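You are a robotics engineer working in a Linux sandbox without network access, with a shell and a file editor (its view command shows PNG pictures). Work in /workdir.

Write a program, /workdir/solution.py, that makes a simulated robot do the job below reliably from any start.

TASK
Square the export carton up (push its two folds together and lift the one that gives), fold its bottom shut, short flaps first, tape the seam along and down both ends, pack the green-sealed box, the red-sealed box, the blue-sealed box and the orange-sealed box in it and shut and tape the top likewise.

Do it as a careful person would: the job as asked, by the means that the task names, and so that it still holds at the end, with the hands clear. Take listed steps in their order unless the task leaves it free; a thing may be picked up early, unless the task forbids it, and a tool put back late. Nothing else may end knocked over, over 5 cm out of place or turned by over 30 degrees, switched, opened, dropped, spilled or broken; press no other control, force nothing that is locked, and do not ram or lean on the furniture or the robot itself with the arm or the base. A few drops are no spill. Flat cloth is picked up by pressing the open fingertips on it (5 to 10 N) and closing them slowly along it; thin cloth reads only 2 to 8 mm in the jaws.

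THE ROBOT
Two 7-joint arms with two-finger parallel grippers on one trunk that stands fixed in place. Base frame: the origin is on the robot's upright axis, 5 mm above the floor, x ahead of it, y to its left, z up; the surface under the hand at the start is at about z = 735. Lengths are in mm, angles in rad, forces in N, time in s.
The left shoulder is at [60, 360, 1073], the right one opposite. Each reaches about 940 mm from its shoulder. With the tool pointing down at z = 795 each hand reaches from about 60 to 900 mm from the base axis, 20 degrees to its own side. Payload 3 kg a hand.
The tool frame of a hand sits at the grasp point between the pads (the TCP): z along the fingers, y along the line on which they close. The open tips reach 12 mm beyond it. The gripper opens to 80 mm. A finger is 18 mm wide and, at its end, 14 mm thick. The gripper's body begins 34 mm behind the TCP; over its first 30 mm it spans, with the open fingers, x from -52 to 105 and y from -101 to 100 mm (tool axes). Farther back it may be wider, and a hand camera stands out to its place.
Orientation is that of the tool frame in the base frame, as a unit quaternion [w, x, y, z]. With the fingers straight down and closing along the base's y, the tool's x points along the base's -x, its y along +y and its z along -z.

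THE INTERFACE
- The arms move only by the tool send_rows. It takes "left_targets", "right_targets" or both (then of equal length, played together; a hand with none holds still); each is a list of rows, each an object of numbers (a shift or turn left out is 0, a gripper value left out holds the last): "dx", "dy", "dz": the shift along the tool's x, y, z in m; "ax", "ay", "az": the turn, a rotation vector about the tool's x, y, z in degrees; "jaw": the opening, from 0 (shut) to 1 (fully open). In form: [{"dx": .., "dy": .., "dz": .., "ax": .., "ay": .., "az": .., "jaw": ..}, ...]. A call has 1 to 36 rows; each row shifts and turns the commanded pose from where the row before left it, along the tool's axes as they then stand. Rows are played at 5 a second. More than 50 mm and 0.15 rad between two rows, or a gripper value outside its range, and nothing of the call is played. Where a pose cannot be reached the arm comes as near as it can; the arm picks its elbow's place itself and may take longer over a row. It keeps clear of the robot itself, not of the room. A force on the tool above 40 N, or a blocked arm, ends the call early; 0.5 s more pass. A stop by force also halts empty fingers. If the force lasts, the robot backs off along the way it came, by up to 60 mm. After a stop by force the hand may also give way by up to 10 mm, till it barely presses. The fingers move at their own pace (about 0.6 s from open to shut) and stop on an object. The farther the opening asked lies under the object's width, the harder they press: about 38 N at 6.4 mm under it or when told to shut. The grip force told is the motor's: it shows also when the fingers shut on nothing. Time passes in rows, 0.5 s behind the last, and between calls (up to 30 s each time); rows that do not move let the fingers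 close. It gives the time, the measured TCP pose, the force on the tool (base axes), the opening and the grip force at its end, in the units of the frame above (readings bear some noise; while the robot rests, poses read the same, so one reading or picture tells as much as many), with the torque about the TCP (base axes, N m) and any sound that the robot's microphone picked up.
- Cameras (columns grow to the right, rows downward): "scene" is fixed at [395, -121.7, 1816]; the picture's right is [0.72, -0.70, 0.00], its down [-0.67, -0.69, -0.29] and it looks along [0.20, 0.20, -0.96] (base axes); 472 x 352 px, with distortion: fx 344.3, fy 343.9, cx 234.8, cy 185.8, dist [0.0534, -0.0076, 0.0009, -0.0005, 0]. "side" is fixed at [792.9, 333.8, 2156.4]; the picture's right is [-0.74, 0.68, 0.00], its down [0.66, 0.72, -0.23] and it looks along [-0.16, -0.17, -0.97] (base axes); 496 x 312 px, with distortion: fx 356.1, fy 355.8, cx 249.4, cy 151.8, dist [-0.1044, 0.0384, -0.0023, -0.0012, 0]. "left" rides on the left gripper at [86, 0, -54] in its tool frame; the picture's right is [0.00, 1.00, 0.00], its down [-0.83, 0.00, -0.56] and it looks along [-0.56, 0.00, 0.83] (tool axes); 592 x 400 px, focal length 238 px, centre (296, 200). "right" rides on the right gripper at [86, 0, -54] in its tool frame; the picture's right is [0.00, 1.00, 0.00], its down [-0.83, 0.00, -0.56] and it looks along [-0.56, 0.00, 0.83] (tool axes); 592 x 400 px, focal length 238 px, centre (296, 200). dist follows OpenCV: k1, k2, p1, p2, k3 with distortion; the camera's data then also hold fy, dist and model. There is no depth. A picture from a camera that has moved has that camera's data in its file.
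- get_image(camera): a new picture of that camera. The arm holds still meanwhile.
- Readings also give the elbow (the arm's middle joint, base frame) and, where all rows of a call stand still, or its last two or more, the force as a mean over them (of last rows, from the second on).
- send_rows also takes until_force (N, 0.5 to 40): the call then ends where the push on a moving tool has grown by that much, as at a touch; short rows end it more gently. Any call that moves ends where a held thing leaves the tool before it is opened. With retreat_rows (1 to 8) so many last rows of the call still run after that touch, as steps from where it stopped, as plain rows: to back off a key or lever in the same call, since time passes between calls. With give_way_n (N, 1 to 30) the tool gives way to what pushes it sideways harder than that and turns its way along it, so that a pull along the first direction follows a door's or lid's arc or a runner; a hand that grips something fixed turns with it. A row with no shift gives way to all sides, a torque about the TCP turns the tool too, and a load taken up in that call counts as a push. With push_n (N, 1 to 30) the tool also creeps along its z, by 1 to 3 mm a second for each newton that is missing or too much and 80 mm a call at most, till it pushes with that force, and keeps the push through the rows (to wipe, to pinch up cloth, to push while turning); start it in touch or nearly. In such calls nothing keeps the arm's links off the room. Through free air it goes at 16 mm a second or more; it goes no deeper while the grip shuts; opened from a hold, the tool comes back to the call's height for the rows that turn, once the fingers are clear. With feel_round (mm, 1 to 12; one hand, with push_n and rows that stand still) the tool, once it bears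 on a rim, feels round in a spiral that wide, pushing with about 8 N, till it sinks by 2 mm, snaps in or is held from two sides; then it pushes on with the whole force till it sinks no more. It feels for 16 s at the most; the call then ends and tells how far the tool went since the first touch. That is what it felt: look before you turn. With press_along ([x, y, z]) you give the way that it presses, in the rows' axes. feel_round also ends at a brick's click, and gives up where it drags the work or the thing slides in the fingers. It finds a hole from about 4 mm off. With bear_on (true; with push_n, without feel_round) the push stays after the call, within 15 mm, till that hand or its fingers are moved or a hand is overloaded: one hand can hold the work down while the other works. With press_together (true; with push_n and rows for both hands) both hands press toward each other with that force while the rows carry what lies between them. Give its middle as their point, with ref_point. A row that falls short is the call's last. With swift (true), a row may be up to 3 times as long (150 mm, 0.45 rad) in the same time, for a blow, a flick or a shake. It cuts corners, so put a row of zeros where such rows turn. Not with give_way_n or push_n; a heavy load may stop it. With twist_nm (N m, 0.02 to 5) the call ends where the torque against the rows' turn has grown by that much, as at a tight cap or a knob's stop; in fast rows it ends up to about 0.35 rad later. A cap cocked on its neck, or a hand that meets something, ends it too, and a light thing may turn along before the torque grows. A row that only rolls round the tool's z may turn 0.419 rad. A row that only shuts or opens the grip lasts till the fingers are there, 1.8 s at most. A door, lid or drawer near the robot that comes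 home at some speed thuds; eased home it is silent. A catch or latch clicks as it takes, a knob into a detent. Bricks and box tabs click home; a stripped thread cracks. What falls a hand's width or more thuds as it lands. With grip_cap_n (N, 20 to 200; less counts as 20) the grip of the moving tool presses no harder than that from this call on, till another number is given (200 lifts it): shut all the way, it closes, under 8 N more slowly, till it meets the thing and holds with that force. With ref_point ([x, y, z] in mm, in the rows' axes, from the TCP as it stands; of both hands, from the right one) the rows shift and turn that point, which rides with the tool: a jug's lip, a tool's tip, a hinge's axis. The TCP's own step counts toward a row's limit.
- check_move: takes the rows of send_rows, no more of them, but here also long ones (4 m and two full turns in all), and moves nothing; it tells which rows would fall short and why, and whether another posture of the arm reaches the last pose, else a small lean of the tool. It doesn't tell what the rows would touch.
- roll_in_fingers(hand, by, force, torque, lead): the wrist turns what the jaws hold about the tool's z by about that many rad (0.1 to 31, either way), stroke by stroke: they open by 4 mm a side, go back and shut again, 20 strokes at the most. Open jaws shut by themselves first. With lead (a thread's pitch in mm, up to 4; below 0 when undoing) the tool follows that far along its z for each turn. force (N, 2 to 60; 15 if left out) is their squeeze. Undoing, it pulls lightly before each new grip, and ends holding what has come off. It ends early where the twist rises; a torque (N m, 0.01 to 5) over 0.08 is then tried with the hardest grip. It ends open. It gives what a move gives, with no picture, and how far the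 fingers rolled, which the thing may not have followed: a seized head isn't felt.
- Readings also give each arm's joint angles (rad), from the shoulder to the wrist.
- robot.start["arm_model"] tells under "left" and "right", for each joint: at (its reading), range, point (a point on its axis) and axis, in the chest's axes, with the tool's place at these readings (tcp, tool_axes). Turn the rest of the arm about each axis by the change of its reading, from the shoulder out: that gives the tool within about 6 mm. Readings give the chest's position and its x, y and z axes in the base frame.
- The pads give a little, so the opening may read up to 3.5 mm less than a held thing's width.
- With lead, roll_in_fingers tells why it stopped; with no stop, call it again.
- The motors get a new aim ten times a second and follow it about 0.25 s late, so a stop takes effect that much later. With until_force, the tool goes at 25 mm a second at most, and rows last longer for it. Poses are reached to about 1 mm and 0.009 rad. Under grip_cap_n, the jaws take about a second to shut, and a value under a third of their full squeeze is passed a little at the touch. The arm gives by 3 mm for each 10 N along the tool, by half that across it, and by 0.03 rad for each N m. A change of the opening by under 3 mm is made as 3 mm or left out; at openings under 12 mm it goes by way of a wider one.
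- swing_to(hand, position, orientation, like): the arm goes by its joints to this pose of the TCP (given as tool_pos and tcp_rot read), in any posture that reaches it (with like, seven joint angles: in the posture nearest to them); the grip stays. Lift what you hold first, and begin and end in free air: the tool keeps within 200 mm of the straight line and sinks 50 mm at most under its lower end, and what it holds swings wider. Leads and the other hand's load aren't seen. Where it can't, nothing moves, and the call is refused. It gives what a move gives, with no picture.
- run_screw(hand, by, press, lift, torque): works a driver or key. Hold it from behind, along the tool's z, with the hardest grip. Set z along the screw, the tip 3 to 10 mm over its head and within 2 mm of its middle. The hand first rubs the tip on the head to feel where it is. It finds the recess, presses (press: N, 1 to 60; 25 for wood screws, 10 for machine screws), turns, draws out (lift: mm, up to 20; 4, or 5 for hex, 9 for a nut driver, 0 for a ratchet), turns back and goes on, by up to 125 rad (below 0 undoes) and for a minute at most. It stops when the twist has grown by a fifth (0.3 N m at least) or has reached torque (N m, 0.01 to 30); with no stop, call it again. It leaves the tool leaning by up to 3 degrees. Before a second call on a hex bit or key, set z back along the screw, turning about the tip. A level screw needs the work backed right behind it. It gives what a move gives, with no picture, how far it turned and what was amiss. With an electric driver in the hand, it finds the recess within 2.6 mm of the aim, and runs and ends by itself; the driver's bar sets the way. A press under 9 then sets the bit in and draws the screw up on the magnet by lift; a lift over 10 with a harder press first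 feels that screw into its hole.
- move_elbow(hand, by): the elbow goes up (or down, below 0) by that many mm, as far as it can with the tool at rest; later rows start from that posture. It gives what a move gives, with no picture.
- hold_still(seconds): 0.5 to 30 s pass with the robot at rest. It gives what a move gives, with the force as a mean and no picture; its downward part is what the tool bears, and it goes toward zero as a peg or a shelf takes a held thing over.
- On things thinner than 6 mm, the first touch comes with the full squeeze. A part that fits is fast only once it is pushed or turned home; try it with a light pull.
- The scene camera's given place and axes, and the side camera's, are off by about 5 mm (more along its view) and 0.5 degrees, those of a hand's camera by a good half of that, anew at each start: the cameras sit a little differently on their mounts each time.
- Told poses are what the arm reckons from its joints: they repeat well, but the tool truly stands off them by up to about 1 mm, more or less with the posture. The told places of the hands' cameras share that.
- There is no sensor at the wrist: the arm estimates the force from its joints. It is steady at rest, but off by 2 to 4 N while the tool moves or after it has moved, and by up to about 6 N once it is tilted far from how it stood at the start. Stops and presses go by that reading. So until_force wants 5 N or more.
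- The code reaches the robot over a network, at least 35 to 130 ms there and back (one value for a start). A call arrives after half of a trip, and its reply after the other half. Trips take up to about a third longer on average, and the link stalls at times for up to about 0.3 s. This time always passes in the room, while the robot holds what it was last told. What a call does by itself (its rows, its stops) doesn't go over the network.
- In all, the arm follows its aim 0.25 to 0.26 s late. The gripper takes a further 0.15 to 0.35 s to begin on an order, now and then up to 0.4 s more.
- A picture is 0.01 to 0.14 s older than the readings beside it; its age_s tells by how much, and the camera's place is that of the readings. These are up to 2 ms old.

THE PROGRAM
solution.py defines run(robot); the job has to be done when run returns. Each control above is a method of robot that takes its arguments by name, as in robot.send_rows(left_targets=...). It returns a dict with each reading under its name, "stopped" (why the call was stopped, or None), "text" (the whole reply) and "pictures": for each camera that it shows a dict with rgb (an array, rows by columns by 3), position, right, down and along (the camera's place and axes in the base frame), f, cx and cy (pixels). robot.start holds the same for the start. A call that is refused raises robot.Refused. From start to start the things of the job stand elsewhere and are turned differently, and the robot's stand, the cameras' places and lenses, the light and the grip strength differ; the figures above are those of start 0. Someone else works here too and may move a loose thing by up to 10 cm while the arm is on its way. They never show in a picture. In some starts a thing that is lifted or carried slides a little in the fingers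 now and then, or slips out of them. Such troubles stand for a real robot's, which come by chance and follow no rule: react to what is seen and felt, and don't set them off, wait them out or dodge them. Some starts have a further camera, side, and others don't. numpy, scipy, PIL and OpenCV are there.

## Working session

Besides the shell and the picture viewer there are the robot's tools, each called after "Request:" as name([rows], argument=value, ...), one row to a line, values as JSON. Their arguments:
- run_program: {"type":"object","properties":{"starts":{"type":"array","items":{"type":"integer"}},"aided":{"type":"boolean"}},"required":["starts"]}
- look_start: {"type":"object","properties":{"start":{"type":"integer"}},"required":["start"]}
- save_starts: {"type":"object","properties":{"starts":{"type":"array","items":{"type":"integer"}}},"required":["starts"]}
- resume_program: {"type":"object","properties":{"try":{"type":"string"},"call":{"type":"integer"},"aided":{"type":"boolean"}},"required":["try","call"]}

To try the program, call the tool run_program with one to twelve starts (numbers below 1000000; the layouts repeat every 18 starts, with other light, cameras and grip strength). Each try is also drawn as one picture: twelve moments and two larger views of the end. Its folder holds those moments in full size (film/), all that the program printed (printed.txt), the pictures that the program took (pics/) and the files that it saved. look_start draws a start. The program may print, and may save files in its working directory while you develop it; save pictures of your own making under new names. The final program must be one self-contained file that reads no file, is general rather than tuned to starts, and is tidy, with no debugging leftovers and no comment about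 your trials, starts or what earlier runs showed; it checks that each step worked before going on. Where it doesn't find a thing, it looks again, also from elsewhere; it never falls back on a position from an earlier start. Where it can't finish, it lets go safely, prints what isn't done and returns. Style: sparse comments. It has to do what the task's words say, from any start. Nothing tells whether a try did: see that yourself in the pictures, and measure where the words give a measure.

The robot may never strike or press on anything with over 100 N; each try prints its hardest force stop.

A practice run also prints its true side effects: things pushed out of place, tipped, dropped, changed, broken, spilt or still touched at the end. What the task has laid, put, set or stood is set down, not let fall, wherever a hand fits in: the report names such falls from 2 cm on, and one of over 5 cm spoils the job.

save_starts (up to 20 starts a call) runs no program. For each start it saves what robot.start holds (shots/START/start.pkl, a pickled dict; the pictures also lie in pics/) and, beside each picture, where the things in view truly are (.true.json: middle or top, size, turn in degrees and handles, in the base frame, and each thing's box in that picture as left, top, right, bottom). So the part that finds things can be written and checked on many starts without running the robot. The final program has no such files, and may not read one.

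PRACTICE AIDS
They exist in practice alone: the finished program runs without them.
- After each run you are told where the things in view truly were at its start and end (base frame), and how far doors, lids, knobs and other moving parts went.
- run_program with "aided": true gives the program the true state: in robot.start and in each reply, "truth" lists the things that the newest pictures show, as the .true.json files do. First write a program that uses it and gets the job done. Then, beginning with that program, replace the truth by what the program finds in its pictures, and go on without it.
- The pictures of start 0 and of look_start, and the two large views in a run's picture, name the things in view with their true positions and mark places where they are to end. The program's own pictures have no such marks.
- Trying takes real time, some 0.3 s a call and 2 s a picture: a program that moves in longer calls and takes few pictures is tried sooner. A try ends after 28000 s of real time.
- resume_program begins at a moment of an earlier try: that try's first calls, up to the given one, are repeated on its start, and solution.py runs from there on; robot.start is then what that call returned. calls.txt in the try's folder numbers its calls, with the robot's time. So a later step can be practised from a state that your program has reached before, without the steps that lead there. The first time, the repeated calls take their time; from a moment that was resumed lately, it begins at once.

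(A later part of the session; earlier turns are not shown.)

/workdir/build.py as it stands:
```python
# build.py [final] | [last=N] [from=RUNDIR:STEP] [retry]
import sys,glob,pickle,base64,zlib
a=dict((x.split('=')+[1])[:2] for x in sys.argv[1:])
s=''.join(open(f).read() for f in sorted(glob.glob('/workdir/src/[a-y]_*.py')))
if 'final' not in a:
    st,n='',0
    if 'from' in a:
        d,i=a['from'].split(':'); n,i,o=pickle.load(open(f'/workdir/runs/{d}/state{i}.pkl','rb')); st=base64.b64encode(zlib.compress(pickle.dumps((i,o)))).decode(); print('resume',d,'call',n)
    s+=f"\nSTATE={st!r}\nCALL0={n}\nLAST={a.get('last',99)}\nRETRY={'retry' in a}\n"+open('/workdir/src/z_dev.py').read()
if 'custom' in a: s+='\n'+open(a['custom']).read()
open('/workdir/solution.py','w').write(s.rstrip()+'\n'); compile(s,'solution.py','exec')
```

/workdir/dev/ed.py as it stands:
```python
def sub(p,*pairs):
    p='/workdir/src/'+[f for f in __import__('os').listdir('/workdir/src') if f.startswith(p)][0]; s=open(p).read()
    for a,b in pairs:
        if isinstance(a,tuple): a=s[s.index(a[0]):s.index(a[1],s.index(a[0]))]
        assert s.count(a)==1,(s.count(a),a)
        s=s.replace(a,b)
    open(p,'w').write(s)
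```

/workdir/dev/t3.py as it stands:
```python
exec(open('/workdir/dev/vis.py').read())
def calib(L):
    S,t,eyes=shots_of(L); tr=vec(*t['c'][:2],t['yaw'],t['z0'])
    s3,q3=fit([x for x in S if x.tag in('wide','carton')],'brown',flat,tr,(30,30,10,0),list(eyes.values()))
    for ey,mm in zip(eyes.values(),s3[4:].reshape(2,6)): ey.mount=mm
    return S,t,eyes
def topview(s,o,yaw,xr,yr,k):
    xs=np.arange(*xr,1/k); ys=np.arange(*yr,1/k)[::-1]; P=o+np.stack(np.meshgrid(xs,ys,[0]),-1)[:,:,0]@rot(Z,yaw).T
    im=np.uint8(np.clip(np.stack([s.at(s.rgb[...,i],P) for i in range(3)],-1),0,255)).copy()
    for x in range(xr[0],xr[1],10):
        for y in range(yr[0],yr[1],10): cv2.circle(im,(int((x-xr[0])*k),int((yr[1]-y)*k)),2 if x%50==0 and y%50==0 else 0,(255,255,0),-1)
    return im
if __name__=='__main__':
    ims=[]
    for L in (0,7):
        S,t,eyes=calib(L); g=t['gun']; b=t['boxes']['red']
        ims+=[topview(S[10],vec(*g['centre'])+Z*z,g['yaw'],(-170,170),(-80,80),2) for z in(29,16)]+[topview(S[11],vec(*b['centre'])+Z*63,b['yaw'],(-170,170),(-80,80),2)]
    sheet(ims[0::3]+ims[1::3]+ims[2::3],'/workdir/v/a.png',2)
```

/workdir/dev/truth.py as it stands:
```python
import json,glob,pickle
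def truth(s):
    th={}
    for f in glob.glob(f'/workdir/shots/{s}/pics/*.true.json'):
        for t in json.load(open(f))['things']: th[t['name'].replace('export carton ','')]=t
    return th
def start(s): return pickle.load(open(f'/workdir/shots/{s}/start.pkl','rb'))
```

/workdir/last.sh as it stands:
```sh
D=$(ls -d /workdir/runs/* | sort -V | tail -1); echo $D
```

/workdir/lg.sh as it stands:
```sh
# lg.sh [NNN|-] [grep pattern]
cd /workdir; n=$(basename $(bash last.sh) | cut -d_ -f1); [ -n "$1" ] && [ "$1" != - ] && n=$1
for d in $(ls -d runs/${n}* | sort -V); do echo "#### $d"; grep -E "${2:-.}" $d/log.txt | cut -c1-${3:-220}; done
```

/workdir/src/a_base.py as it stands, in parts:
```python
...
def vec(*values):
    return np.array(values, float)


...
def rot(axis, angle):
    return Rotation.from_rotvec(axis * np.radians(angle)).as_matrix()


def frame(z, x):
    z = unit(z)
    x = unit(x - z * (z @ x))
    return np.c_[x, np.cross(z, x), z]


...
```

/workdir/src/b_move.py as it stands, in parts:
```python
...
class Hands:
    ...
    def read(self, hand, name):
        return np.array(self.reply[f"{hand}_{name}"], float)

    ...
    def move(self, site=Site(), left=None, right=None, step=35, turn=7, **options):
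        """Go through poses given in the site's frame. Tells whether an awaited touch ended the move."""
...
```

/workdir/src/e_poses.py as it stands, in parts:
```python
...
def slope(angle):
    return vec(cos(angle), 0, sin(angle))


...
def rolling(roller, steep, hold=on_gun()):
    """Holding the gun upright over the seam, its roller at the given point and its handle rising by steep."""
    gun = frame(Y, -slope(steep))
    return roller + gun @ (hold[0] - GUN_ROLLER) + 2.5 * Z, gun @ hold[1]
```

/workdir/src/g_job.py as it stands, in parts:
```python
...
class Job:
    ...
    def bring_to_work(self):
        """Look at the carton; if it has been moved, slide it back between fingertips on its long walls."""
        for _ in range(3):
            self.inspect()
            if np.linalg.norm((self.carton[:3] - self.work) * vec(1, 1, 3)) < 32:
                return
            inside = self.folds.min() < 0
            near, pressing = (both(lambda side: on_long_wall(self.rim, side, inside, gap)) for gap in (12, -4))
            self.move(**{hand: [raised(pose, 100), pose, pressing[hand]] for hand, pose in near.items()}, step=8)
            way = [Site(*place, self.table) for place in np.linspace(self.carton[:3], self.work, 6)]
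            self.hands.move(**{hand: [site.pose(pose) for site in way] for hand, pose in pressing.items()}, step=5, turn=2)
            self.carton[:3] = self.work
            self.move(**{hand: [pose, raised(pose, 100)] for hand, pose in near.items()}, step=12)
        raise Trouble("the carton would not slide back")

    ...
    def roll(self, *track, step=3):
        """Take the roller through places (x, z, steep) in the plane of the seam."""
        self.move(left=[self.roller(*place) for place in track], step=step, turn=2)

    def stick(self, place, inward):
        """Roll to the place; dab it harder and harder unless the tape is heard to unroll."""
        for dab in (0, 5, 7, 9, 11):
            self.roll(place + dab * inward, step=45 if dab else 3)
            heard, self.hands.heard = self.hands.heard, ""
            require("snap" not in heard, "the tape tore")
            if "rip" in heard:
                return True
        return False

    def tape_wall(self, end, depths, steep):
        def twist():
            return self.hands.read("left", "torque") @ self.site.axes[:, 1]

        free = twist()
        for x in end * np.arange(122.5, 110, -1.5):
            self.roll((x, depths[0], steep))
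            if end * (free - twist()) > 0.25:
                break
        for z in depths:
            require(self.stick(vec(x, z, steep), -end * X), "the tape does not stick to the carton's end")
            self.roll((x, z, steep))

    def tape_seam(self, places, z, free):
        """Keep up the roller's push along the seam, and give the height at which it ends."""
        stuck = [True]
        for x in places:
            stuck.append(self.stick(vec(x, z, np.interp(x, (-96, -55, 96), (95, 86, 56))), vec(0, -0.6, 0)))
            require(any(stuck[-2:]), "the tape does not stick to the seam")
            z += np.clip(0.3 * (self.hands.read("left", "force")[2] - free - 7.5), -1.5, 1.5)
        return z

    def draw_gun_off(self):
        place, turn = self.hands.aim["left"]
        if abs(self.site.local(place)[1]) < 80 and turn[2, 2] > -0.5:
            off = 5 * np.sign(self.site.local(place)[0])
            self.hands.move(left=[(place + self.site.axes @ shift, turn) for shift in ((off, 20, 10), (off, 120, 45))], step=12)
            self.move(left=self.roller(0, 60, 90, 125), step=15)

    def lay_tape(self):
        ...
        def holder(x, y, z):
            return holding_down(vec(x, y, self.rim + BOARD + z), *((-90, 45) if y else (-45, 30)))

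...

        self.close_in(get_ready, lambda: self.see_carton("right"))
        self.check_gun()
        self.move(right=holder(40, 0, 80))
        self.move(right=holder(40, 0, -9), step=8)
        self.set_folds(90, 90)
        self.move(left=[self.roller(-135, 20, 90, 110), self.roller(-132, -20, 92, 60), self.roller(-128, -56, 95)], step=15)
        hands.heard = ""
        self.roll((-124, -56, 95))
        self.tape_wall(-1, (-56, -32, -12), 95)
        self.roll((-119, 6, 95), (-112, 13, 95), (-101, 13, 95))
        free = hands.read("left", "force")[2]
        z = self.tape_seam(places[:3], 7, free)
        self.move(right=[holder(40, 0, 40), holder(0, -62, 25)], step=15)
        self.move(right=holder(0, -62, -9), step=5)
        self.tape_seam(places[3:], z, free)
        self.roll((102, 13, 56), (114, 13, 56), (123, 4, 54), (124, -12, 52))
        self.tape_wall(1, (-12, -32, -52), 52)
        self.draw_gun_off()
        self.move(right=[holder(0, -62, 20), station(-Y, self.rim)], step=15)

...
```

```bash
cd /workdir && bash lg.sh - . 150 | sed 's/ yaw-\?0 / /' | tail -n +52
```

```text
  209 lay_tape l F[-2 0 -4] w22.0 T-0.25 c[1 -5 2]  in[1 0 -7] gun[126 -1 -9] st52 
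  210 tape_wall l F[-2 0 -4] w22.0 T-0.25 c[1 -5 2]  in[1 0 -8] gun[123 -1 -8] st52 
  211 tape_wall l F[-2 0 -4] w22.0 T-0.22 c[1 -5 2]  in[1 1 -7] gun[121 -1 -8] st52 
  212 tape_wall l F[-2 0 -4] w22.0 T-0.27 c[1 -5 2]  in[1 0 -8] gun[122 -1 -9] st52 
  213 tape_wall l F[0 -1 -4] w22.0 T-0.51 c[1 -5 2] yaw1  in[1 0 -8] gun[121 -2 -9] st52 
  214 stick l F[0 -1 -4] w22.0 T-0.52 c[1 -5 2] yaw1  in[1 0 -8] gun[122 -2 -9] st53 
  215 stick l F[1 -2 -4] w22.3 T-0.68 c[1 -5 2] yaw1  in[2 0 -7] gun[120 -1 -11] st54 
  216 stick l F[1 -2 -4] w22.5 T-0.72 c[1 -5 2] yaw1  in[2 -1 -7] gun[121 0 -12] st55 
  217 stick l F[1 -1 -4] w22.7 T-0.75 c[1 -5 2] yaw1  in[2 -2 -7] gun[121 0 -13] st55 
  218 stick l F[2 -2 -4] w22.9 T-0.79 c[1 -5 2] yaw1  in[2 -2 -7] gun[120 0 -14] st56 
Trying to tape the bottom: the tape does not stick to the carton's end
  219 draw_gun_off l F[-3 0 -5] w22.9 Q[2 64 32 24 41 119 -55]  heard: snap
  220 draw_gun_off l F[-1 0 -3] w22.0 
  221 park_right r F[0 0 -1] w79.8 
  222 park_right swing r F[-1 -1 -1] w79.8 
  223 park_right r F[-1 -1 -1] w79.8 
  224 put_gun_back swing l F[-2 0 -2] w22.0 
  226 hover_over_gun swing l F[0 -2 -2] w22.0 
  227 put_gun_back l F[0 1 4] w22.0 
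  228 put_gun_back l F[0 0 4] w50.0 
  229 put_gun_back l F[0 0 2] w50.0 
  230 put_gun_back swing l F[0 0 2] w50.0 
  231 back_off l F[0 1 2] w50.0 
  232 stations l F[-1 0 2] w50.0 
  233 stations swing l F[-1 1 1] w50.0 
  234 stations swing r F[-1 -1 -1] w79.8 
  235 stations l F[-1 1 1] w80.0 r F[-1 -1 -1] w79.8 
* see_carton p11 m0.68 [444.8  30.6 -28.8  89.1   0. ] [77 84 38 78 3 3 3 4] err [-0.9  0.6 -2.1] th89 z152.1 
  238 over_gun swing l F[0 0 3] w80.0 
  239 over_gun l F[1 0 2] w80.0 
* see_gun p12 m0.69 [662.8 408.4  15. ] err [-1.   0.7  0. ] z29.8
  241 hover_over_gun swing l F[-2 -1 2] w80.0 
* see_gun p13 m0.57 [663.1 409.3  15.2] err [-0.6  1.5  0.2] z29.8
  243 take_gun l F[-1 -2 2] w50.0 
  244 take_gun l F[0 -1 2] w50.0 
  245 take_gun l F[-1 -1 2] w22.0 
  247 take_gun l F[0 0 -1] w22.0 c[1 0 2] yaw2  in[0 0 0] 
  249 tape swing l F[1 0 -3] w22.0 c[1 0 2] yaw2  in[1 0 0] 
  250 lay_tape swing l F[-2 0 -4] w22.0 T-0.08 c[1 0 2] yaw2  in[0 0 -8] gun[-135 119 62] st90 
  251 lay_tape r F[-1 0 1] w79.8 c[1 0 2] yaw2  in[0 0 -8] gun[-134 119 62] st90 
* see_carton p16 m0.90 [447.1  34.3 -27.2  89.1   0. ] [90 90 90 90 1 1 0 1] err [-0.6  5.  -0.3] th89 z152.2 
  254 lay_tape r F[0 0 0] w79.8 c[1 0 2] yaw2  in[0 0 -7] gun[-134 119 62] st90 
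  255 lay_tape r F[-3 3 19] w79.8 c[0 1 2] yaw2  in[0 0 -8] gun[-135 118 62] st90 
  256 lay_tape l F[-2 -1 -4] w22.0 T-0.10 c[0 1 2] yaw2  in[0 0 -8] gun[-130 0 -54] st94 
  257 lay_tape l F[-2 -2 -4] w22.0 T-0.12 c[0 1 2] yaw2  in[0 0 -7] gun[-126 0 -54] st94 
  258 tape_wall l F[-2 -1 -5] w22.0 T-0.14 c[0 1 2] yaw2  in[0 0 -7] gun[-125 1 -53] st94 
  259 tape_wall l F[-2 -1 -5] w22.0 T-0.12 c[0 1 2] yaw2  in[0 -1 -8] gun[-120 0 -52] st95 
  260 tape_wall l F[-2 -1 -5] w22.0 T-0.05 c[0 1 2] yaw2  in[0 0 -7] gun[-120 0 -53] st95 
  261 tape_wall l F[-4 0 -5] w22.0 T0.32 c[0 1 2] yaw2  in[0 0 -7] gun[-121 -1 -53] st94 
  262 stick l F[-4 0 -5] w22.0 T0.37 c[0 1 2] yaw2  in[0 0 -7] gun[-120 -1 -53] st94 
  263 stick l F[-6 1 -4] w22.1 T0.69 c[0 1 2] yaw2  in[0 0 -8] gun[-120 -1 -54] st93  heard: rip
  264 tape_wall l F[-2 -1 -4] w22.1 T0.19 c[0 1 2] yaw2  in[0 1 -8] gun[-122 -1 -55] st94 
  265 stick l F[-2 1 -4] w22.0 T0.27 c[0 1 2] yaw2  in[0 0 -8] gun[-122 -1 -30] st94 
  266 stick l F[-5 2 -3] w22.1 T0.73 c[0 0 2] yaw2  in[0 0 -8] gun[-120 -1 -31] st93  heard: rip
  267 tape_wall l F[-2 1 -4] w22.1 T0.13 c[0 0 2] yaw2  in[0 1 -7] gun[-122 -1 -30] st94 
  268 stick l F[-2 1 -4] w22.1 T0.16 c[0 0 2] yaw2  in[0 0 -8] gun[-121 -1 -9] st94 
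  269 stick l F[-4 3 -4] w22.1 T0.68 c[0 0 2] yaw2  in[0 0 -7] gun[-120 -1 -10] st93  heard: rip
  270 tape_wall l F[-2 1 -5] w22.1 T0.15 c[0 1 2] yaw2  in[0 0 -7] gun[-120 0 -9] st94 
  271 lay_tape l F[-2 0 -5] w22.0 T-0.14 c[0 1 2] yaw2  in[0 0 -7] gun[-102 -1 16] st95 
  272 stick l F[-2 0 0] w22.0 T-0.23 c[0 0 2] yaw2  in[1 0 -8] gun[-95 -1 11] st95  heard: rip
  273 stick l F[-2 1 2] w22.0 T-0.15 c[1 0 2] yaw2  in[1 0 -8] gun[-78 0 11] st91  heard: rip
  274 stick l F[-2 -1 6] w22.0 T-0.26 c[1 0 2] yaw2  in[1 0 -7] gun[-59 0 12] st88  heard: rip
  275 lay_tape r F[-1 2 -1] w79.8 c[1 0 2] yaw2  in[0 0 -8] gun[-60 -1 12] st87 
  276 lay_tape r F[1 0 24] w79.8 c[1 1 2] yaw2  in[0 1 -7] gun[-61 0 11] st87 
  277 stick l F[-3 2 3] w22.0 T-0.13 c[1 1 2] yaw2  in[1 0 -7] gun[-42 -1 11] st84  heard: rip
  278 stick l F[-3 1 3] w22.0 T-0.16 c[1 1 2] yaw2  in[1 0 -7] gun[-24 0 12] st81  heard: rip
  279 stick l F[-2 2 2] w22.0 T-0.03 c[1 1 2] yaw2  in[0 0 -8] gun[-10 -1 12] st76  heard: rip
  280 stick l F[-2 2 4] w22.0 T0.05 c[1 1 2] yaw2  in[1 -1 -7] gun[9 -1 11] st73  heard: rip
  281 stick l F[-2 1 0] w22.0 T-0.05 c[1 1 2] yaw2  in[0 0 -8] gun[27 -1 12] st70  heard: rip
  282 stick l F[-2 -1 3] w22.0 T0.26 c[1 1 2] yaw2  in[1 0 -7] gun[42 -1 12] st66  heard: rip
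  283 stick l F[-2 1 1] w22.0 T0.40 c[0 1 2] yaw2  in[1 0 -8] gun[62 -1 11] st63  heard: rip
  284 stick l F[-3 1 3] w22.0 T0.56 c[0 1 2] yaw2  in[0 0 -7] gun[77 -1 12] st59  heard: rip
  285 stick l F[-3 1 0] w22.0 T0.31 c[0 1 2] yaw2  in[0 0 -7] gun[97 -1 12] st56  heard: rip
  286 lay_tape l F[-2 0 -3] w22.0 T-0.23 c[0 0 2] yaw2  in[1 1 -8] gun[123 -2 -8] st52 
  287 tape_wall l F[-2 0 -4] w22.0 T-0.24 c[0 0 2] yaw2  in[0 0 -7] gun[124 -2 -8] st52 
  288 tape_wall l F[-3 1 -4] w22.0 T-0.22 c[0 0 2] yaw2  in[0 1 -7] gun[121 -1 -8] st52 
  289 tape_wall l F[-2 0 -4] w22.0 T-0.20 c[0 0 2] yaw2  in[1 0 -8] gun[121 -2 -8] st52 
  290 tape_wall l F[0 0 -4] w22.0 T-0.45 c[0 0 2] yaw2  in[1 0 -8] gun[121 -1 -9] st52 
  291 tape_wall l F[0 -1 -3] w22.1 T-0.53 c[0 0 2] yaw2  in[1 0 -8] gun[120 -2 -10] st53 
  292 stick l F[0 -1 -4] w22.1 T-0.56 c[0 0 2] yaw2  in[1 0 -8] gun[121 -2 -10] st53 
  293 stick l F[2 -1 -4] w22.5 T-0.74 c[0 0 2] yaw2  in[2 -1 -8] gun[121 -2 -12] st55 
  294 stick l F[3 -1 -4] w22.6 T-0.72 c[0 0 2] yaw2  in[2 -1 -7] gun[120 -2 -13] st55 
  295 stick l F[2 -1 -4] w22.9 T-0.68 c[0 0 2] yaw2  in[2 -3 -7] gun[122 -1 -14] st56 
  296 stick l F[2 -1 -4] w23.1 T-0.76 c[0 0 2] yaw2  in[2 -3 -8] gun[121 -1 -16] st57 
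Trying to tape the bottom: the tape does not stick to the carton's end
  297 draw_gun_off l F[-1 1 -4] w23.1 Q[1 63 40 29 34 116 -56]  left hand out of reach, approached as far as the arm can: row 11 (row 11: the arm is s
  298 feel_down l F[-1 -1 -4] w23.0 Q[-4 58 37 48 34 107 -66] 
  299 feel_down l F[-1 1 -3] w23.0 Q[-5 59 37 51 33 105 -69]  stopped in row 18 (left hand): touch
  300 back_off l F[0 1 -1] w43.0 Q[-5 59 37 52 33 105 -69]  heard: thud
  301 back_off l F[0 0 0] w43.0 Q[-8 51 38 63 35 102 -71] r F[-1 0 0] w79.8 
  302 stations l F[-1 0 -1] w43.0 Q[-8 51 38 62 35 103 -70] r F[0 2 0] w79.8 
  303 stations swing r F[-1 1 0] w79.8 
  304 stations swing l F[0 0 1] w43.0 
  305 stations l F[0 0 1] w80.0 r F[-1 1 0] w79.8 
* see_carton p19 m0.65 [427.9  41.6 -17.4  89.8   0. ] [90 90 90 90 3 2 3 2] err [-0.4  0.9  1.3] th89 z152.1 
  308 stations l F[1 1 1] w80.0 
  309 stations swing r F[-2 -1 0] w79.8 
  310 stations l F[0 1 2] w80.0 r F[-3 0 0] w79.8 
* see_carton p21 m0.63 [427.8  40.8 -19.4  89.3   0. ] [90 90 90 90 3 3 3 3] err [-0.3  0.2 -0.7] th89 z152.1 
  313 bring_to_work l F[3 13 1] w19.5 r F[-4 -10 0] w19.7 
  314 bring_to_work l F[6 12 0] w19.5 r F[-8 -11 0] w19.7 
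  315 bring_to_work l F[-1 1 -1] w19.5 r F[2 1 0] w19.7 
  316 stations l F[-1 0 2] w19.5 r F[0 3 0] w19.7 
  317 stations swing r F[-1 0 0] w19.7 
  318 stations l F[-2 2 1] w19.5 
  319 stations l F[-2 2 1] w80.0 r F[-1 1 0] w80.0 
* see_carton p23 m0.64 [433.1  50.3 -27.9  88.9   0. ] [90 90 90 90 3 3 3 4] err [-0.6  0.8 -0.2] th89 z152.0 
  322 stations l F[-1 1 0] w80.0 
  323 stations r F[0 0 0] w80.0 
  324 stations l F[-1 2 0] w80.0 r F[0 0 0] w80.0 
* see_carton p25 m0.63 [432.8  49.7 -28.3  89.1   0. ] [90 90 90 90 3 4 3 4] err [-0.5  0.  -0.5] th89 z152.0 
  327 over_gun swing l F[0 -1 2] w80.0 
  328 over_gun l F[-2 0 1] w80.0 
* see_gun p26 m0.09 [663.1 409.3  15.2] err [ -4.8 316.2  27.2] z27.8
Trying to tape the bottom: the tape gun is not in view
  330 back_off l F[0 0 2] w80.0 
  331 stations l F[0 0 3] w80.0 
  332 stations swing r F[0 1 0] w80.0 
  333 stations swing l F[1 1 1] w80.0 
  334 stations l F[0 1 1] w80.0 r F[0 0 0] w80.0 
* see_carton p28 m0.77 [432.7  49.5 -30.4  89.3   0. ] [90 90 90 90 2 2 3 1] err [-0.6 -0.2 -2.6] th89 z152.1 
  337 over_gun swing l F[0 0 2] w80.0 
  338 over_gun l F[-1 0 2] w80.0 
* see_gun p29 m0.09 [663.1 409.3  15.2] err [ -4.8 316.2  27.2] z27.8
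Trying to tape the bottom: the tape gun is not in view
  340 back_off l F[0 0 1] w80.0 
FAILED tape the bottom
```

```bash
cd /workdir && cat > /tmp/e.py <<'EOF'
exec(open('/workdir/dev/ed.py').read())
sub('g',
('''        for dab in (0, 5, 7, 9, 11):
            self.roll(place + dab * inward, step=45 if dab else 3)
''','''        for dab in (0, 6, 9, 12, 15):
            if dab:
                self.roll(place - dab / 3 * inward, place + dab * inward, step=45)
            else:
                self.roll(place)
'''),
('vec(0, -0.6, 0)','vec(0, -0.4, 0)'),
('(123, 4, 54), (124, -12, 52))','(123, 4, 54), (124, -12, 50))'),
('(-12, -32, -52), 52)','(-12, -32, -52), 50)'))
EOF
python3 /tmp/e.py && python3 build.py from=069_start4:9 last=9; grep -h -o '"left_grip_force": [0-9.]*\|left_grip_force: [0-9.]*' runs/073_start*/calls.txt | head -3; head -c 600 runs/085_start4/calls.txt
```

```text
resume 069_start4 call 155
1 1.0 s send_rows
2 2.3 s swing_to
3 3.8 s swing_to
4 4.6 s send_rows
5 4.8 s get_image
6 4.9 s get_image
7 8.4 s send_rows
8 8.5 s get_image
9 8.7 s get_image
10 11.1 s send_rows
11 11.2 s get_image
12 11.4 s get_image
13 12.9 s send_rows
14 16.2 s swing_to
15 17.0 s send_rows
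16 20.2 s swing_to
17 21.5 s send_rows
18 21.6 s get_image
19 21.8 s get_image
20 23.8 s send_rows
21 27.4 s send_rows
22 30.2 s send_rows
23 32.5 s swing_to
24 34.9 s send_rows
25 36.2 s swing_to
26 37.0 s send_rows
27 37.1 s get_image
28 41.5 s swing_to
29 42.7 s send_rows
30 42.9 s get_image
31 44.8 s send_rows
32 48
```

Request:
resume_program(try="069_start4", call=155, aided=true)

```text
start 4: the program ran to its end; ended at 471 s after 68 calls; force stops 0; side effects: ship front bottom is still touched; ship gun is still touched; picture: runs/086_start4/film.png
truly, at the start (base frame, mm): green-sealed box middle [700.0, -343.0, 810.0], turned 34.0 degrees; export carton inside top [524.0, 155.0, 821.0], turned -155.0 degrees; red-sealed box middle [670.0, -293.0, 810.0], turned 34.0 degrees; blue-sealed box middle [636.0, -246.0, 810.0], turned 34.0 degrees; orange-sealed box middle [606.0, -197.0, 810.0], turned 34.0 degrees; ribbed foam stand middle [652.0, -270.0, 760.0], turned 34.0 degrees; export carton left wall middle [581.0, 104.0, 751.0], turned to 2.0 degrees (shut 90.0, open 0.0); export carton left bottom flap middle [534.0, 204.0, 751.0], turned to 0.0 degrees (shut 90.0, open 0.0); export carton back top flap middle [465.0, -75.0, 754.0], turned to 0.0 degrees (shut 90.0, open 0.0); export carton front bottom flap middle [505.0, 195.0, 745.0], turned to 0.0 degrees (shut 90.0, open 0.0); export carton right top flap middle [436.0, -84.0, 747.0], turned to -0.0 degrees (shut 90.0, open 0.0); export carton left top flap middle [627.0, 4.0, 751.0], turned to 0.0 degrees (shut 90.0, open 0.0); export carton front top flap middle [601.0, -12.0, 745.0], turned to 0.0 degrees (shut 90.0, open 0.0); export carton back wall middle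 [417.0, 29.0, 754.0], turned to 178.0 degrees (shut 90.0, open 0.0); export carton back bottom flap middle [369.0, 132.0, 754.0], turned to 0.0 degrees (shut 90.0, open 0.0)
truly, at the end (base frame, mm): export carton middle [407.0, -42.0, 894.0], turned -27.0 degrees; green-sealed box middle [700.0, -343.0, 810.0], turned 34.0 degrees; export carton inside top [442.0, 27.0, 964.0], turned -27.0 degrees; red-sealed box middle [670.0, -293.0, 810.0], turned 34.0 degrees; blue-sealed box middle [636.0, -246.0, 810.0], turned 34.0 degrees; orange-sealed box middle [606.0, -197.0, 810.0], turned 34.0 degrees; export carton front bottom flap middle [424.0, -8.0, 970.0], turned to 90.3 degrees (shut 90.0, open 0.0); red tape gun middle [594.0, -44.0, 1082.0], turned 151.0 degrees; export carton left bottom flap middle [382.0, 56.0, 966.0], turned to 90.1 degrees (shut 90.0, open 0.0); export carton right bottom flap middle [505.0, -4.0, 966.0], turned to 90.1 degrees (shut 90.0, open 0.0); export carton back bottom flap middle [462.0, 59.0, 970.0], turned to 90.3 degrees (shut 90.0, open 0.0); export carton left wall middle [348.0, 74.0, 894.0], turned to 88.6 degrees (shut 90.0, open 0.0); export carton right wall middle [539.0, -22.0, 894.0], turned to 88.6 degrees (shut 90.0, open 0.0); export carton front top flap middle [409.0, -39.0, 780.0], turned to 5.4 degrees (shut 90.0, open 0.0); export carton left top flap middle [349.0, 74.0, 784.0], turned to 1.3 degrees (shut 90.0, open 0.0); export carton right top flap middle [539.0, -22.0, 784.0], turned to -0.0 degrees (shut 90.0, open 0.0)
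truly, parts that move: export carton left wall turns from 90 (shut) to 0 (open) degrees: 2 at the start, 2 to 88.6 on the way, 88.6 at the end; export carton left bottom flap turns from 90 (shut) to 0 (open) degrees: 0 at the start, 0 to 90.1 on the way, 90.1 at the end; export carton back top flap turns from 90 (shut) to 0 (open) degrees: 0 at the start, -0.1 to 1.6 on the way, -0.1 at the end; export carton front bottom flap turns from 90 (shut) to 0 (open) degrees: 0 at the start, 0 to 90.3 on the way, 90.3 at the end; export carton right top flap turns from 90 (shut) to 0 (open) degrees: -0 at the start, -0 to -0 on the way, -0 at the end; export carton left top flap turns from 90 (shut) to 0 (open) degrees: 0 at the start, 0 to 1.4 on the way, 1.3 at the end; export carton front top flap turns from 90 (shut) to 0 (open) degrees: 0 at the start, 0 to 5.4 on the way, 5.4 at the end; export carton back wall turns from 90 (shut) to 0 (open) degrees: 178 at the start, 91.4 to 178 on the way, 91.4 at the end
```

```bash
cd /workdir && bash lg.sh - . 150 | sed 's/ yaw-\?0 / /' | tail -n +52
```

```text
  209 lay_tape l F[-2 0 -4] w22.0 T-0.27 c[1 -7 1] yaw1  in[1 1 -7] gun[123 0 -6] st50 
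  210 tape_wall l F[-2 0 -4] w22.0 T-0.27 c[1 -7 1] yaw1  in[1 0 -7] gun[125 0 -8] st50 
  211 tape_wall l F[-1 0 -4] w22.0 T-0.26 c[1 -7 1] yaw1  in[1 0 -7] gun[124 0 -8] st50 
  212 tape_wall l F[-1 0 -4] w22.0 T-0.23 c[1 -7 1] yaw1  in[1 0 -7] gun[121 0 -8] st50 
  213 tape_wall l F[1 -1 -4] w22.0 T-0.59 c[1 -7 1] yaw1  in[1 0 -7] gun[122 1 -9] st51 
  214 stick l F[1 -1 -4] w22.0 T-0.55 c[1 -7 1] yaw1  in[1 0 -7] gun[121 0 -9] st51 
  215 stick l F[1 -1 -4] w22.5 T-0.74 c[1 -7 1] yaw1  in[2 -1 -7] gun[121 0 -12] st53 
  216 stick l F[2 -1 -4] w22.8 T-0.72 c[1 -7 1] yaw1  in[2 -2 -7] gun[121 0 -13] st53 
  217 stick l F[1 -2 -4] w23.0 T-0.79 c[1 -7 1] yaw1  in[2 -2 -7] gun[121 0 -15] st54  heard: rip
  218 tape_wall l F[-2 0 -4] w23.0 T-0.22 c[1 -7 1] yaw1  in[2 -2 -7] gun[127 0 -13] st53 
  219 stick l F[-2 0 -5] w23.0 T-0.18 c[1 -7 1] yaw1  in[3 -3 -7] gun[129 2 -35] st54 
  220 stick l F[0 0 -5] w23.0 T-0.20 c[1 -7 1] yaw1  in[2 -2 -7] gun[123 0 -33] st53  heard: snap
FAILED tape the bottom Trouble('the tape tore')
```

```bash
cd /workdir && cat > /tmp/e.py <<'EOF'
exec(open('/workdir/dev/ed.py').read())
sub('g',
('''        for dab in (0, 6, 9, 12, 15):
            if dab:
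                self.roll(place - dab / 3 * inward, place + dab * inward, step=45)
''','''        for dab in (0, 6, 8, 10, 12, 14):
            if dab:
                self.roll(place - 6 * inward, place + dab * inward, place - 6 * inward, step=45)
'''),
('(123, 4, 54), (124, -12, 50))','(123, 4, 54), (124, -12, 48), (124, -12, 41))'),
('(-12, -32, -52), 50)','(-12, -32, -52), 41)'),
('vec(1, 1, 3)) < 32','vec(1, 1, 3)) < 16'))
EOF
python3 /tmp/e.py && python3 build.py from=069_start4:9 last=9
```

```text
resume 069_start4 call 155
```

Request:
resume_program(try="069_start4", call=155, aided=true)

```text
start 4: the program ran to its end; ended at 463 s after 58 calls; force stops 0; side effects: ship front bottom is still touched; ship gun is still touched; picture: runs/087_start4/film.png
truly, at the start (base frame, mm): green-sealed box middle [700.0, -343.0, 810.0], turned 34.0 degrees; export carton inside top [524.0, 155.0, 821.0], turned -155.0 degrees; red-sealed box middle [670.0, -293.0, 810.0], turned 34.0 degrees; blue-sealed box middle [636.0, -246.0, 810.0], turned 34.0 degrees; orange-sealed box middle [606.0, -197.0, 810.0], turned 34.0 degrees; ribbed foam stand middle [652.0, -270.0, 760.0], turned 34.0 degrees; export carton left wall middle [581.0, 104.0, 751.0], turned to 2.0 degrees (shut 90.0, open 0.0); export carton left bottom flap middle [534.0, 204.0, 751.0], turned to 0.0 degrees (shut 90.0, open 0.0); export carton back top flap middle [465.0, -75.0, 754.0], turned to 0.0 degrees (shut 90.0, open 0.0); export carton front bottom flap middle [505.0, 195.0, 745.0], turned to 0.0 degrees (shut 90.0, open 0.0); export carton right top flap middle [436.0, -84.0, 747.0], turned to -0.0 degrees (shut 90.0, open 0.0); export carton left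 top flap middle [627.0, 4.0, 751.0], turned to 0.0 degrees (shut 90.0, open 0.0); export carton front top flap middle [601.0, -12.0, 745.0], turned to 0.0 degrees (shut 90.0, open 0.0); export carton back wall middle [417.0, 29.0, 754.0], turned to 178.0 degrees (shut 90.0, open 0.0); export carton back bottom flap middle [369.0, 132.0, 754.0], turned to 0.0 degrees (shut 90.0, open 0.0)
truly, at the end (base frame, mm): export carton middle [408.0, -41.0, 894.0], turned -27.0 degrees; green-sealed box middle [700.0, -343.0, 810.0], turned 34.0 degrees; export carton inside top [442.0, 28.0, 964.0], turned -27.0 degrees; red-sealed box middle [670.0, -293.0, 810.0], turned 34.0 degrees; blue-sealed box middle [636.0, -246.0, 810.0], turned 34.0 degrees; orange-sealed box middle [606.0, -197.0, 810.0], turned 34.0 degrees; export carton front bottom flap middle [425.0, -7.0, 970.0], turned to 90.3 degrees (shut 90.0, open 0.0); red tape gun middle [611.0, -53.0, 1094.0], turned 152.0 degrees; export carton left bottom flap middle [382.0, 57.0, 966.0], turned to 90.1 degrees (shut 90.0, open 0.0); export carton right bottom flap middle [506.0, -3.0, 966.0], turned to 90.2 degrees (shut 90.0, open 0.0); export carton back bottom flap middle [463.0, 61.0, 970.0], turned to 90.3 degrees (shut 90.0, open 0.0); export carton left wall middle [349.0, 76.0, 894.0], turned to 88.6 degrees (shut 90.0, open 0.0); export carton right wall middle [539.0, -21.0, 894.0], turned to 88.6 degrees (shut 90.0, open 0.0); export carton front top flap middle [409.0, -38.0, 780.0], turned to 4.3 degrees (shut 90.0, open 0.0); export carton left top flap middle [350.0, 75.0, 784.0], turned to 1.3 degrees (shut 90.0, open 0.0); export carton right top flap middle [539.0, -21.0, 784.0], turned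 to -0.0 degrees (shut 90.0, open 0.0)
truly, parts that move: export carton left wall turns from 90 (shut) to 0 (open) degrees: 2 at the start, 2 to 88.6 on the way, 88.6 at the end; export carton left bottom flap turns from 90 (shut) to 0 (open) degrees: 0 at the start, 0 to 90.1 on the way, 90.1 at the end; export carton back top flap turns from 90 (shut) to 0 (open) degrees: 0 at the start, 0 to 1.6 on the way, 0.9 at the end; export carton front bottom flap turns from 90 (shut) to 0 (open) degrees: 0 at the start, 0 to 90.3 on the way, 90.3 at the end; export carton right top flap turns from 90 (shut) to 0 (open) degrees: -0 at the start, -0 to -0 on the way, -0 at the end; export carton left top flap turns from 90 (shut) to 0 (open) degrees: 0 at the start, 0 to 1.4 on the way, 1.3 at the end; export carton front top flap turns from 90 (shut) to 0 (open) degrees: 0 at the start, 0 to 4.3 on the way, 4.3 at the end; export carton back wall turns from 90 (shut) to 0 (open) degrees: 178 at the start, 91.4 to 178 on the way, 91.4 at the end
```

```bash
cd /workdir && bash lg.sh - 'see_carton|bring|wall|stick|lay_tape|FAIL|draw' 130 | sed 's/ yaw-\?0 / /' | awk '!/stick/ || !/ 1[12]\] st/'
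```

```text
#### runs/087_start4
* see_carton p2 m0.59 [446.   32.3 -27.3  89.1   0. ] [50 80 48 80 3 3 4 4] err [-0.3  0.7 -0.4] th89 z152.1 bb50 fb50 lb88 rb88
  173 lay_tape swing l F[-2 1 -4] w22.0 T-0.05 c[0 -1 2] 50 50 88 88 in[0 -1 -8] gun[-133 118 63] st90 
  174 lay_tape r F[0 0 0] w79.8 c[0 -1 2] 50 50 88 88 in[0 0 -8] gun[-136 118 62] st90 
* see_carton p7 m0.93 [447.8  35.7 -27.1  88.9   0. ] [45 80 52 80 0 1 0 1] err [-0.3  4.5 -0.2] th89 z152.1 bb50 fb50 lb88 rb88
  177 lay_tape r F[-2 0 0] w79.8 c[0 -1 2] 50 50 88 88 in[-1 0 -8] gun[-137 118 63] st89 
  178 lay_tape r F[-2 0 19] w79.0 c[1 -4 2]  in[-1 0 -8] gun[-135 118 64] st90 
  179 lay_tape l F[-2 0 -4] w22.0 T-0.08 c[1 -4 2] yaw1  in[-1 0 -8] gun[-129 -1 -51] st95 
  180 lay_tape l F[-2 1 -4] w22.0 T-0.07 c[1 -4 2]  in[0 0 -8] gun[-127 -1 -53] st94 
  181 tape_wall l F[-2 0 -4] w22.0 T-0.00 c[1 -4 2]  in[0 0 -7] gun[-124 0 -53] st95 
  182 tape_wall l F[-2 1 -4] w22.0 T0.00 c[1 -4 2]  in[0 0 -7] gun[-122 -1 -53] st95 
  183 tape_wall l F[-2 1 -4] w22.0 T-0.00 c[1 -4 2]  in[-1 0 -8] gun[-120 -1 -52] st95 
  184 tape_wall l F[-3 1 -4] w22.0 T0.23 c[1 -4 2]  in[0 0 -8] gun[-121 -1 -53] st94 
  185 stick l F[-3 2 -4] w22.0 T0.35 c[1 -4 2]  in[0 0 -8] gun[-121 -1 -53] st94 
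  186 stick l F[-1 -1 -4] w22.0 T0.03 c[1 -4 2]  in[0 0 -7] gun[-125 -1 -53] st95  heard: rip
  187 tape_wall l F[-3 1 -4] w22.0 T0.21 c[1 -4 2]  in[-1 0 -7] gun[-122 -1 -52] st94 
  188 stick l F[-3 1 -4] w22.0 T0.14 c[1 -4 2]  in[0 0 -8] gun[-121 -1 -28] st94 
  189 stick l F[-2 0 -4] w22.0 T-0.12 c[1 -4 2]  in[0 0 -8] gun[-125 -1 -29] st95  heard: rip
  190 tape_wall l F[-4 1 -3] w22.0 T0.14 c[1 -4 2]  in[-1 0 -8] gun[-122 -1 -28] st94 
  191 stick l F[-3 0 -3] w22.0 T0.21 c[1 -4 2]  in[-1 -1 -8] gun[-119 0 -9] st95 
  192 stick l F[-1 0 -4] w22.0 T0.10 c[1 -4 2]  in[0 -1 -8] gun[-123 -1 -8] st95  heard: rip
  193 tape_wall l F[-3 0 -4] w22.0 T0.29 c[1 -4 2]  in[0 0 -8] gun[-121 -1 -8] st94 
  194 lay_tape l F[-1 1 -3] w22.0 T-0.10 c[1 -4 2]  in[0 0 -8] gun[-101 0 18] st95 
  196 stick l F[-1 0 -4] w22.0 T-0.14 c[1 -4 2]  in[0 0 -8] gun[-97 0 13] st95  heard: rip
  199 lay_tape r F[-1 1 0] w79.8 c[0 -4 2]  in[-1 0 -8] gun[-58 0 12] st88 
  200 lay_tape r F[-1 1 23] w79.8 c[0 -4 2]  in[-1 0 -8] gun[-58 0 12] st88 
  210 lay_tape l F[1 -2 -4] w22.1 Q[14 69 27 24 45 111 -49] T-0.65 c[1 -5 2] yaw1  in[0 0 -8] gun[122 0 -14] st45 
FAILED tape the bottom Trouble('the left hand fell short of its pose')
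```

```bash
cd /workdir && cat dev/t6.py; grep '== 4' runs/069_start4/log.txt runs/073_start*/log.txt; grep -A4 'bring_to_work' runs/085_start4/q.txt | head -5
```

```text
__name__='x'; exec(open('/workdir/dev/t3.py').read())
from truth import start
for f in('b_move','e_poses','f_room'): exec(open(f'/workdir/src/{f}.py').read())
import lay2
np.set_printoptions(precision=0)
M={h:ArmModel(start(5),h) for h in SIDES}
_bp=best_place
def best_place(room,models,places,balls,poses,worth):
    t0=time.time(); b=_bp(room,models,places,balls,poses,worth); s=Site(*b,room.table)
    sp=[(round(models[h].posture(s.pose(p))[1]),h[0],i) for h in SIDES for i,p in enumerate(poses[h])]
    cl=[(round(room.clearance(hand_balls([p]),b[None])[0]),h[0],i) for h in SIDES for i,p in enumerate(poses[h])]+[(round(room.clearance(balls,b[None])[0]),'c',0)]
    print(' |',b,*min(cl),'q',*min(sp),f'{time.time()-t0:.0f}s',end=''); return b
ims=[]; W={}
for L in range(18):
    S,t,eyes=calib(L); z0=t['z0']; tr=vec(*t['c'][:2],t['yaw'],z0); g=t['gun'] or dict(centre=[790,560],yaw=10)
    room=Room(S[:2]+S[5:7]+S[8:],z0,flat(tr),Site(*g['centre'][:2],g['yaw'],z0),Site(*t['stand']['centre'][:2],t['stand']['yaw'],z0))
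    print(L,end=''); o=opening_place(room,M,tr[:3]); w=work_place(room,M); q=squaring_place(room,M,w); W[L]=w; print()
    im=lay2.tile(L)[0]
    lay2.rbox(im,o,(359,301),o[2],(255,255,0)); lay2.rbox(im,w,(216,156),w[2],(255,0,0)); lay2.rbox(im,q,(330,301),q[2],(0,255,255))
    for i,j in zip(*np.nonzero(room.others==0)): cv2.circle(im,lay2.P((150+10*i,-600+10*j)),0,(255,0,0))
    for n,d in(room.front,room.wall): cv2.line(im,lay2.P(n*d+np.cross(Z,n)*1500),lay2.P(n*d-np.cross(Z,n)*1500),(0,0,0))
    ims.append(im)
sheet(ims,'/workdir/v/a.png',4)
pickle.dump(W,open('/workdir/dev/W.pkl','wb'))
runs/069_start4/log.txt:== 4 square the carton up call 42 t 58.5 [450.  40. -28.]
runs/073_start3/log.txt:== 4 square the carton up call 41 t 55.1 [510.  40. -12.]
runs/073_start4/log.txt:== 4 square the carton up call 41 t 55.3 [450.  40. -28.]
runs/073_start6/log.txt:== 4 square the carton up call 40 t 53.4 [525.  80. -12.]
runs/073_start7/log.txt:== 4 square the carton up call 49 t 68.7 [450.  40. -28.]
313 send_rows bring_to_work 636.1 [23 -6 3 143 30 44 -105][105 337 1396][459 127 965] [45 -10 -1 153 25 21 -50][80 -342 1398][398 -44 964]
314 send_rows bring_to_work 638.9 [22 1 2 135 27 49 -112][140 325 1388][494 121 965] [42 -8 1 153 21 18 -37][85 -334 1398][408 -40 963]
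315 send_rows bring_to_work 641.7 [21 -7 1 129 23 63 -108][100 344 1397][498 131 1063] [38 -23 3 149 14 35 -32][21 -385 1396][402 -51 1064]
316 send_rows stations 642.7 [20 -9 1 125 22 68 -106][90 348 1398][498 131 1098] [37 -25 3 146 13 41 -30][9 -393 1394][402 -51 1098]
317 swing_to stations 643.9 [20 -9 1 125 22 68 -106][90 348 1398][498 130 1098] [37 -32 1 144 6 57 -27][-17 -417 1385][380 -93 1129]
```

```bash
cd /workdir && cat > /tmp/e.py <<'EOF'
exec(open('/workdir/dev/ed.py').read())
sub('e',
('''its handle rising by steep."""
    gun = frame(Y, -slope(steep))
''','''its handle rising by steep.

    A low handle is also swung a little towards the arm, which would not reach it otherwise.
    """
    gun = rot(Z, np.interp(steep, (40, 56), (12, 0))) @ frame(Y, -slope(steep))
'''))
sub('g',
('(123, 4, 54), (124, -12, 48), (124, -12, 41))','(124, 5, 56), (129, -8, 48), (129, -12, 40))'),
('(-12, -32, -52), 41)','(-12, -32, -52), 40)'),
('def tape_wall(self, end, depths, steep):','def tape_wall(self, start, depths, steep):'),
('''        free = twist()
        for x in end * np.arange(122.5, 110, -1.5):
''','''        self.roll((start, depths[0], steep))
        end, free = np.sign(start), twist()
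        for x in start - end * np.arange(1.5, 15, 1.5):
'''),
('''        self.roll((-124, -56, 95))
        self.tape_wall(-1,''','''        self.tape_wall(-124,'''),
(''', (129, -12, 40))
        self.tape_wall(1,''',''')
        self.tape_wall(129,'''),
('''        self.draw_gun_off()
        self.move(right=[holder(0, -62, 20)''','''        self.roll((124, -52, 50), (122, -52, 62))
        self.draw_gun_off()
        self.move(right=[holder(0, -62, 20)'''))
EOF
python3 /tmp/e.py && python3 build.py from=069_start4:9 last=9
```

```text
resume 069_start4 call 155
```

Request:
resume_program(try="069_start4", call=155, aided=true)

```text
start 4: the program ran to its end; ended at 525 s after 91 calls; force stops 0; side effects: none; picture: runs/088_start4/film.png
truly, at the start (base frame, mm): green-sealed box middle [700.0, -343.0, 810.0], turned 34.0 degrees; export carton inside top [524.0, 155.0, 821.0], turned -155.0 degrees; red-sealed box middle [670.0, -293.0, 810.0], turned 34.0 degrees; blue-sealed box middle [636.0, -246.0, 810.0], turned 34.0 degrees; orange-sealed box middle [606.0, -197.0, 810.0], turned 34.0 degrees; ribbed foam stand middle [652.0, -270.0, 760.0], turned 34.0 degrees; export carton left wall middle [581.0, 104.0, 751.0], turned to 2.0 degrees (shut 90.0, open 0.0); export carton left bottom flap middle [534.0, 204.0, 751.0], turned to 0.0 degrees (shut 90.0, open 0.0); export carton back top flap middle [465.0, -75.0, 754.0], turned to 0.0 degrees (shut 90.0, open 0.0); export carton front bottom flap middle [505.0, 195.0, 745.0], turned to 0.0 degrees (shut 90.0, open 0.0); export carton right top flap middle [436.0, -84.0, 747.0], turned to -0.0 degrees (shut 90.0, open 0.0); export carton left top flap middle [627.0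, 4.0, 751.0], turned to 0.0 degrees (shut 90.0, open 0.0); export carton front top flap middle [601.0, -12.0, 745.0], turned to 0.0 degrees (shut 90.0, open 0.0); export carton back wall middle [417.0, 29.0, 754.0], turned to 178.0 degrees (shut 90.0, open 0.0); export carton back bottom flap middle [369.0, 132.0, 754.0], turned to 0.0 degrees (shut 90.0, open 0.0)
truly, at the end (base frame, mm): export carton middle [409.0, -38.0, 894.0], turned -27.0 degrees; green-sealed box middle [700.0, -343.0, 810.0], turned 34.0 degrees; export carton inside top [444.0, 31.0, 964.0], turned -27.0 degrees; red-sealed box middle [670.0, -293.0, 810.0], turned 34.0 degrees; blue-sealed box middle [636.0, -246.0, 810.0], turned 34.0 degrees; orange-sealed box middle [606.0, -197.0, 810.0], turned 34.0 degrees; export carton front bottom flap middle [426.0, -4.0, 970.0], turned to 90.3 degrees (shut 90.0, open 0.0); export carton back bottom flap middle [464.0, 64.0, 970.0], turned to 90.2 degrees (shut 90.0, open 0.0); export carton left bottom flap middle [384.0, 60.0, 966.0], turned to 90.0 degrees (shut 90.0, open 0.0); export carton right bottom flap middle [507.0, 0.0, 966.0], turned to 90.0 degrees (shut 90.0, open 0.0); export carton back wall middle [482.0, 98.0, 894.0], turned to 91.4 degrees (shut 90.0, open 0.0); export carton left wall middle [350.0, 78.0, 894.0], turned to 88.6 degrees (shut 90.0, open 0.0); export carton right wall middle [541.0, -18.0, 894.0], turned to 88.6 degrees (shut 90.0, open 0.0); export carton front top flap middle [410.0, -37.0, 781.0], turned to 1.4 degrees (shut 90.0, open 0.0); export carton back top flap middle [481.0, 98.0, 781.0], turned to 0.7 degrees (shut 90.0, open 0.0); export carton left top flap middle [351.0, 78.0, 784.0],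 turned to 1.3 degrees (shut 90.0, open 0.0)
truly, parts that move: export carton left wall turns from 90 (shut) to 0 (open) degrees: 2 at the start, 2 to 88.6 on the way, 88.6 at the end; export carton left bottom flap turns from 90 (shut) to 0 (open) degrees: 0 at the start, 0 to 90 on the way, 90 at the end; export carton back top flap turns from 90 (shut) to 0 (open) degrees: 0 at the start, 0 to 1.7 on the way, 0.7 at the end; export carton front bottom flap turns from 90 (shut) to 0 (open) degrees: 0 at the start, 0 to 90.3 on the way, 90.3 at the end; export carton right top flap turns from 90 (shut) to 0 (open) degrees: -0 at the start, -0 to -0 on the way, -0 at the end; export carton left top flap turns from 90 (shut) to 0 (open) degrees: 0 at the start, 0 to 1.4 on the way, 1.3 at the end; export carton front top flap turns from 90 (shut) to 0 (open) degrees: 0 at the start, 0 to 4.2 on the way, 1.4 at the end; export carton back wall turns from 90 (shut) to 0 (open) degrees: 178 at the start, 91.4 to 178 on the way, 91.4 at the end
```

```bash
cd /workdir && bash lg.sh - . 150 | sed 's/ yaw-\?0 / /' | tail -n +52
```

```text
  209 stick l F[-3 1 3] w22.0 T0.43 c[0 -5 2]  in[0 0 -8] gun[93 0 11] st55  heard: rip
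  210 lay_tape l F[-2 1 -4] w22.0 T-0.24 c[0 -5 2]  in[0 0 -8] gun[131 5 -5] st48 
  211 tape_wall l F[0 0 -4] w22.0 T-0.20 c[0 -5 2]  in[0 0 -8] gun[130 15 -10] st40 
  212 tape_wall l F[-1 1 -4] w22.0 T-0.20 c[0 -5 2]  in[0 1 -8] gun[128 15 -9] st40 
  213 tape_wall l F[-1 1 -4] w22.0 T-0.21 c[0 -5 2]  in[0 0 -7] gun[126 16 -9] st40 
  214 tape_wall l F[0 1 -4] w22.0 T-0.21 c[0 -5 2]  in[0 1 -8] gun[125 15 -9] st40 
  215 tape_wall l F[-1 1 -4] w22.0 T-0.26 c[0 -5 2]  in[0 0 -8] gun[123 15 -10] st40 
  216 tape_wall l F[0 0 -4] w22.0 T-0.50 c[0 -5 2]  in[0 0 -7] gun[124 16 -11] st41 
  217 stick l F[0 0 -3] w22.0 T-0.48 c[0 -5 2]  in[0 0 -8] gun[124 15 -10] st41 
  218 stick l F[-1 0 -4] w22.1 T-0.18 c[0 -5 2]  in[1 -1 -7] gun[130 15 -11] st41 
  219 stick l F[-1 1 -4] w22.4 T-0.18 c[0 -5 2]  in[1 -1 -8] gun[132 15 -13] st42  heard: rip
  220 tape_wall l F[-1 0 -4] w22.4 T-0.15 c[0 -5 2]  in[1 -1 -7] gun[126 16 -12] st42 
  221 stick l F[-1 0 -3] w22.4 T-0.13 c[0 -5 2]  in[0 0 -7] gun[126 16 -32] st42 
  222 stick l F[-2 -1 -4] w22.4 T-0.14 c[0 -5 2]  in[1 -1 -7] gun[132 16 -32] st42 
  223 stick l F[-1 1 -4] w22.4 T-0.21 c[0 -5 2]  in[1 -1 -8] gun[133 17 -34] st43  heard: rip
  224 tape_wall l F[0 1 -4] w22.4 T-0.14 c[0 -5 2]  in[0 -1 -8] gun[126 15 -33] st42 
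  225 stick l F[-2 1 -4] w22.4 T-0.20 c[0 -5 2]  in[1 -1 -8] gun[127 15 -53] st42 
  226 stick l F[-2 0 -4] w22.4 T-0.23 c[0 -5 2]  in[2 -1 -8] gun[133 16 -53] st42 
  227 stick l F[-2 -1 -5] w22.5 T-0.18 c[0 -5 2]  in[1 -2 -8] gun[135 15 -55] st43 
  228 stick l F[-2 -1 -4] w22.6 T-0.18 c[0 -5 2]  in[1 -1 -8] gun[134 16 -54] st43  heard: rip
  229 tape_wall l F[-2 0 -4] w22.6 T-0.14 c[0 -5 2]  in[2 -1 -8] gun[127 16 -54] st43 
  230 lay_tape l F[-3 0 -4] w22.6 T-0.14 c[0 -5 2]  in[1 -1 -8] gun[130 0 -51] st64 
  231 draw_gun_off l F[-2 -1 -4] w22.6 T-0.21 c[0 -5 2]  in[1 -1 -7] gun[134 121 -6] st64  heard: snap
  232 draw_gun_off l F[-1 0 -5] w22.1 T-0.12 c[1 -5 2] yaw1  in[1 0 -8] gun[2 125 61] st90 
  233 lay_tape r F[0 -1 -1] w79.8 c[0 -2 2] yaw1  in[1 0 -7] gun[4 126 62] st91 
  234 put_gun_back swing l F[-2 0 -2] w22.0 c[1 -2 2] yaw1  in[1 0 -8] 
  236 hover_over_gun swing l F[-1 0 -3] w22.0 c[1 -2 2] yaw1  in[1 -1 -7] 
  237 put_gun_back l F[-1 -2 2] w22.0 c[1 -2 2] yaw1  in[2 -1 -1] 
  238 put_gun_back l F[0 -1 2] w50.0 
  239 put_gun_back l F[0 1 2] w50.0 
  240 put_gun_back swing l F[0 -1 2] w50.0 
  241 stations l F[0 0 3] w50.0 
  242 stations swing r F[0 0 1] w79.8 
  243 stations swing l F[-1 1 0] w50.0 
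  244 stations l F[-1 0 0] w80.0 r F[-1 0 1] w79.8 
* see_carton p11 m0.71 [445.4  31.  -27.2  88.9   0. ] [77 82 78 83 4 4 3 5] err [-0.4  0.7 -0.5] th89 z152.1 
DONE t 524.3
```

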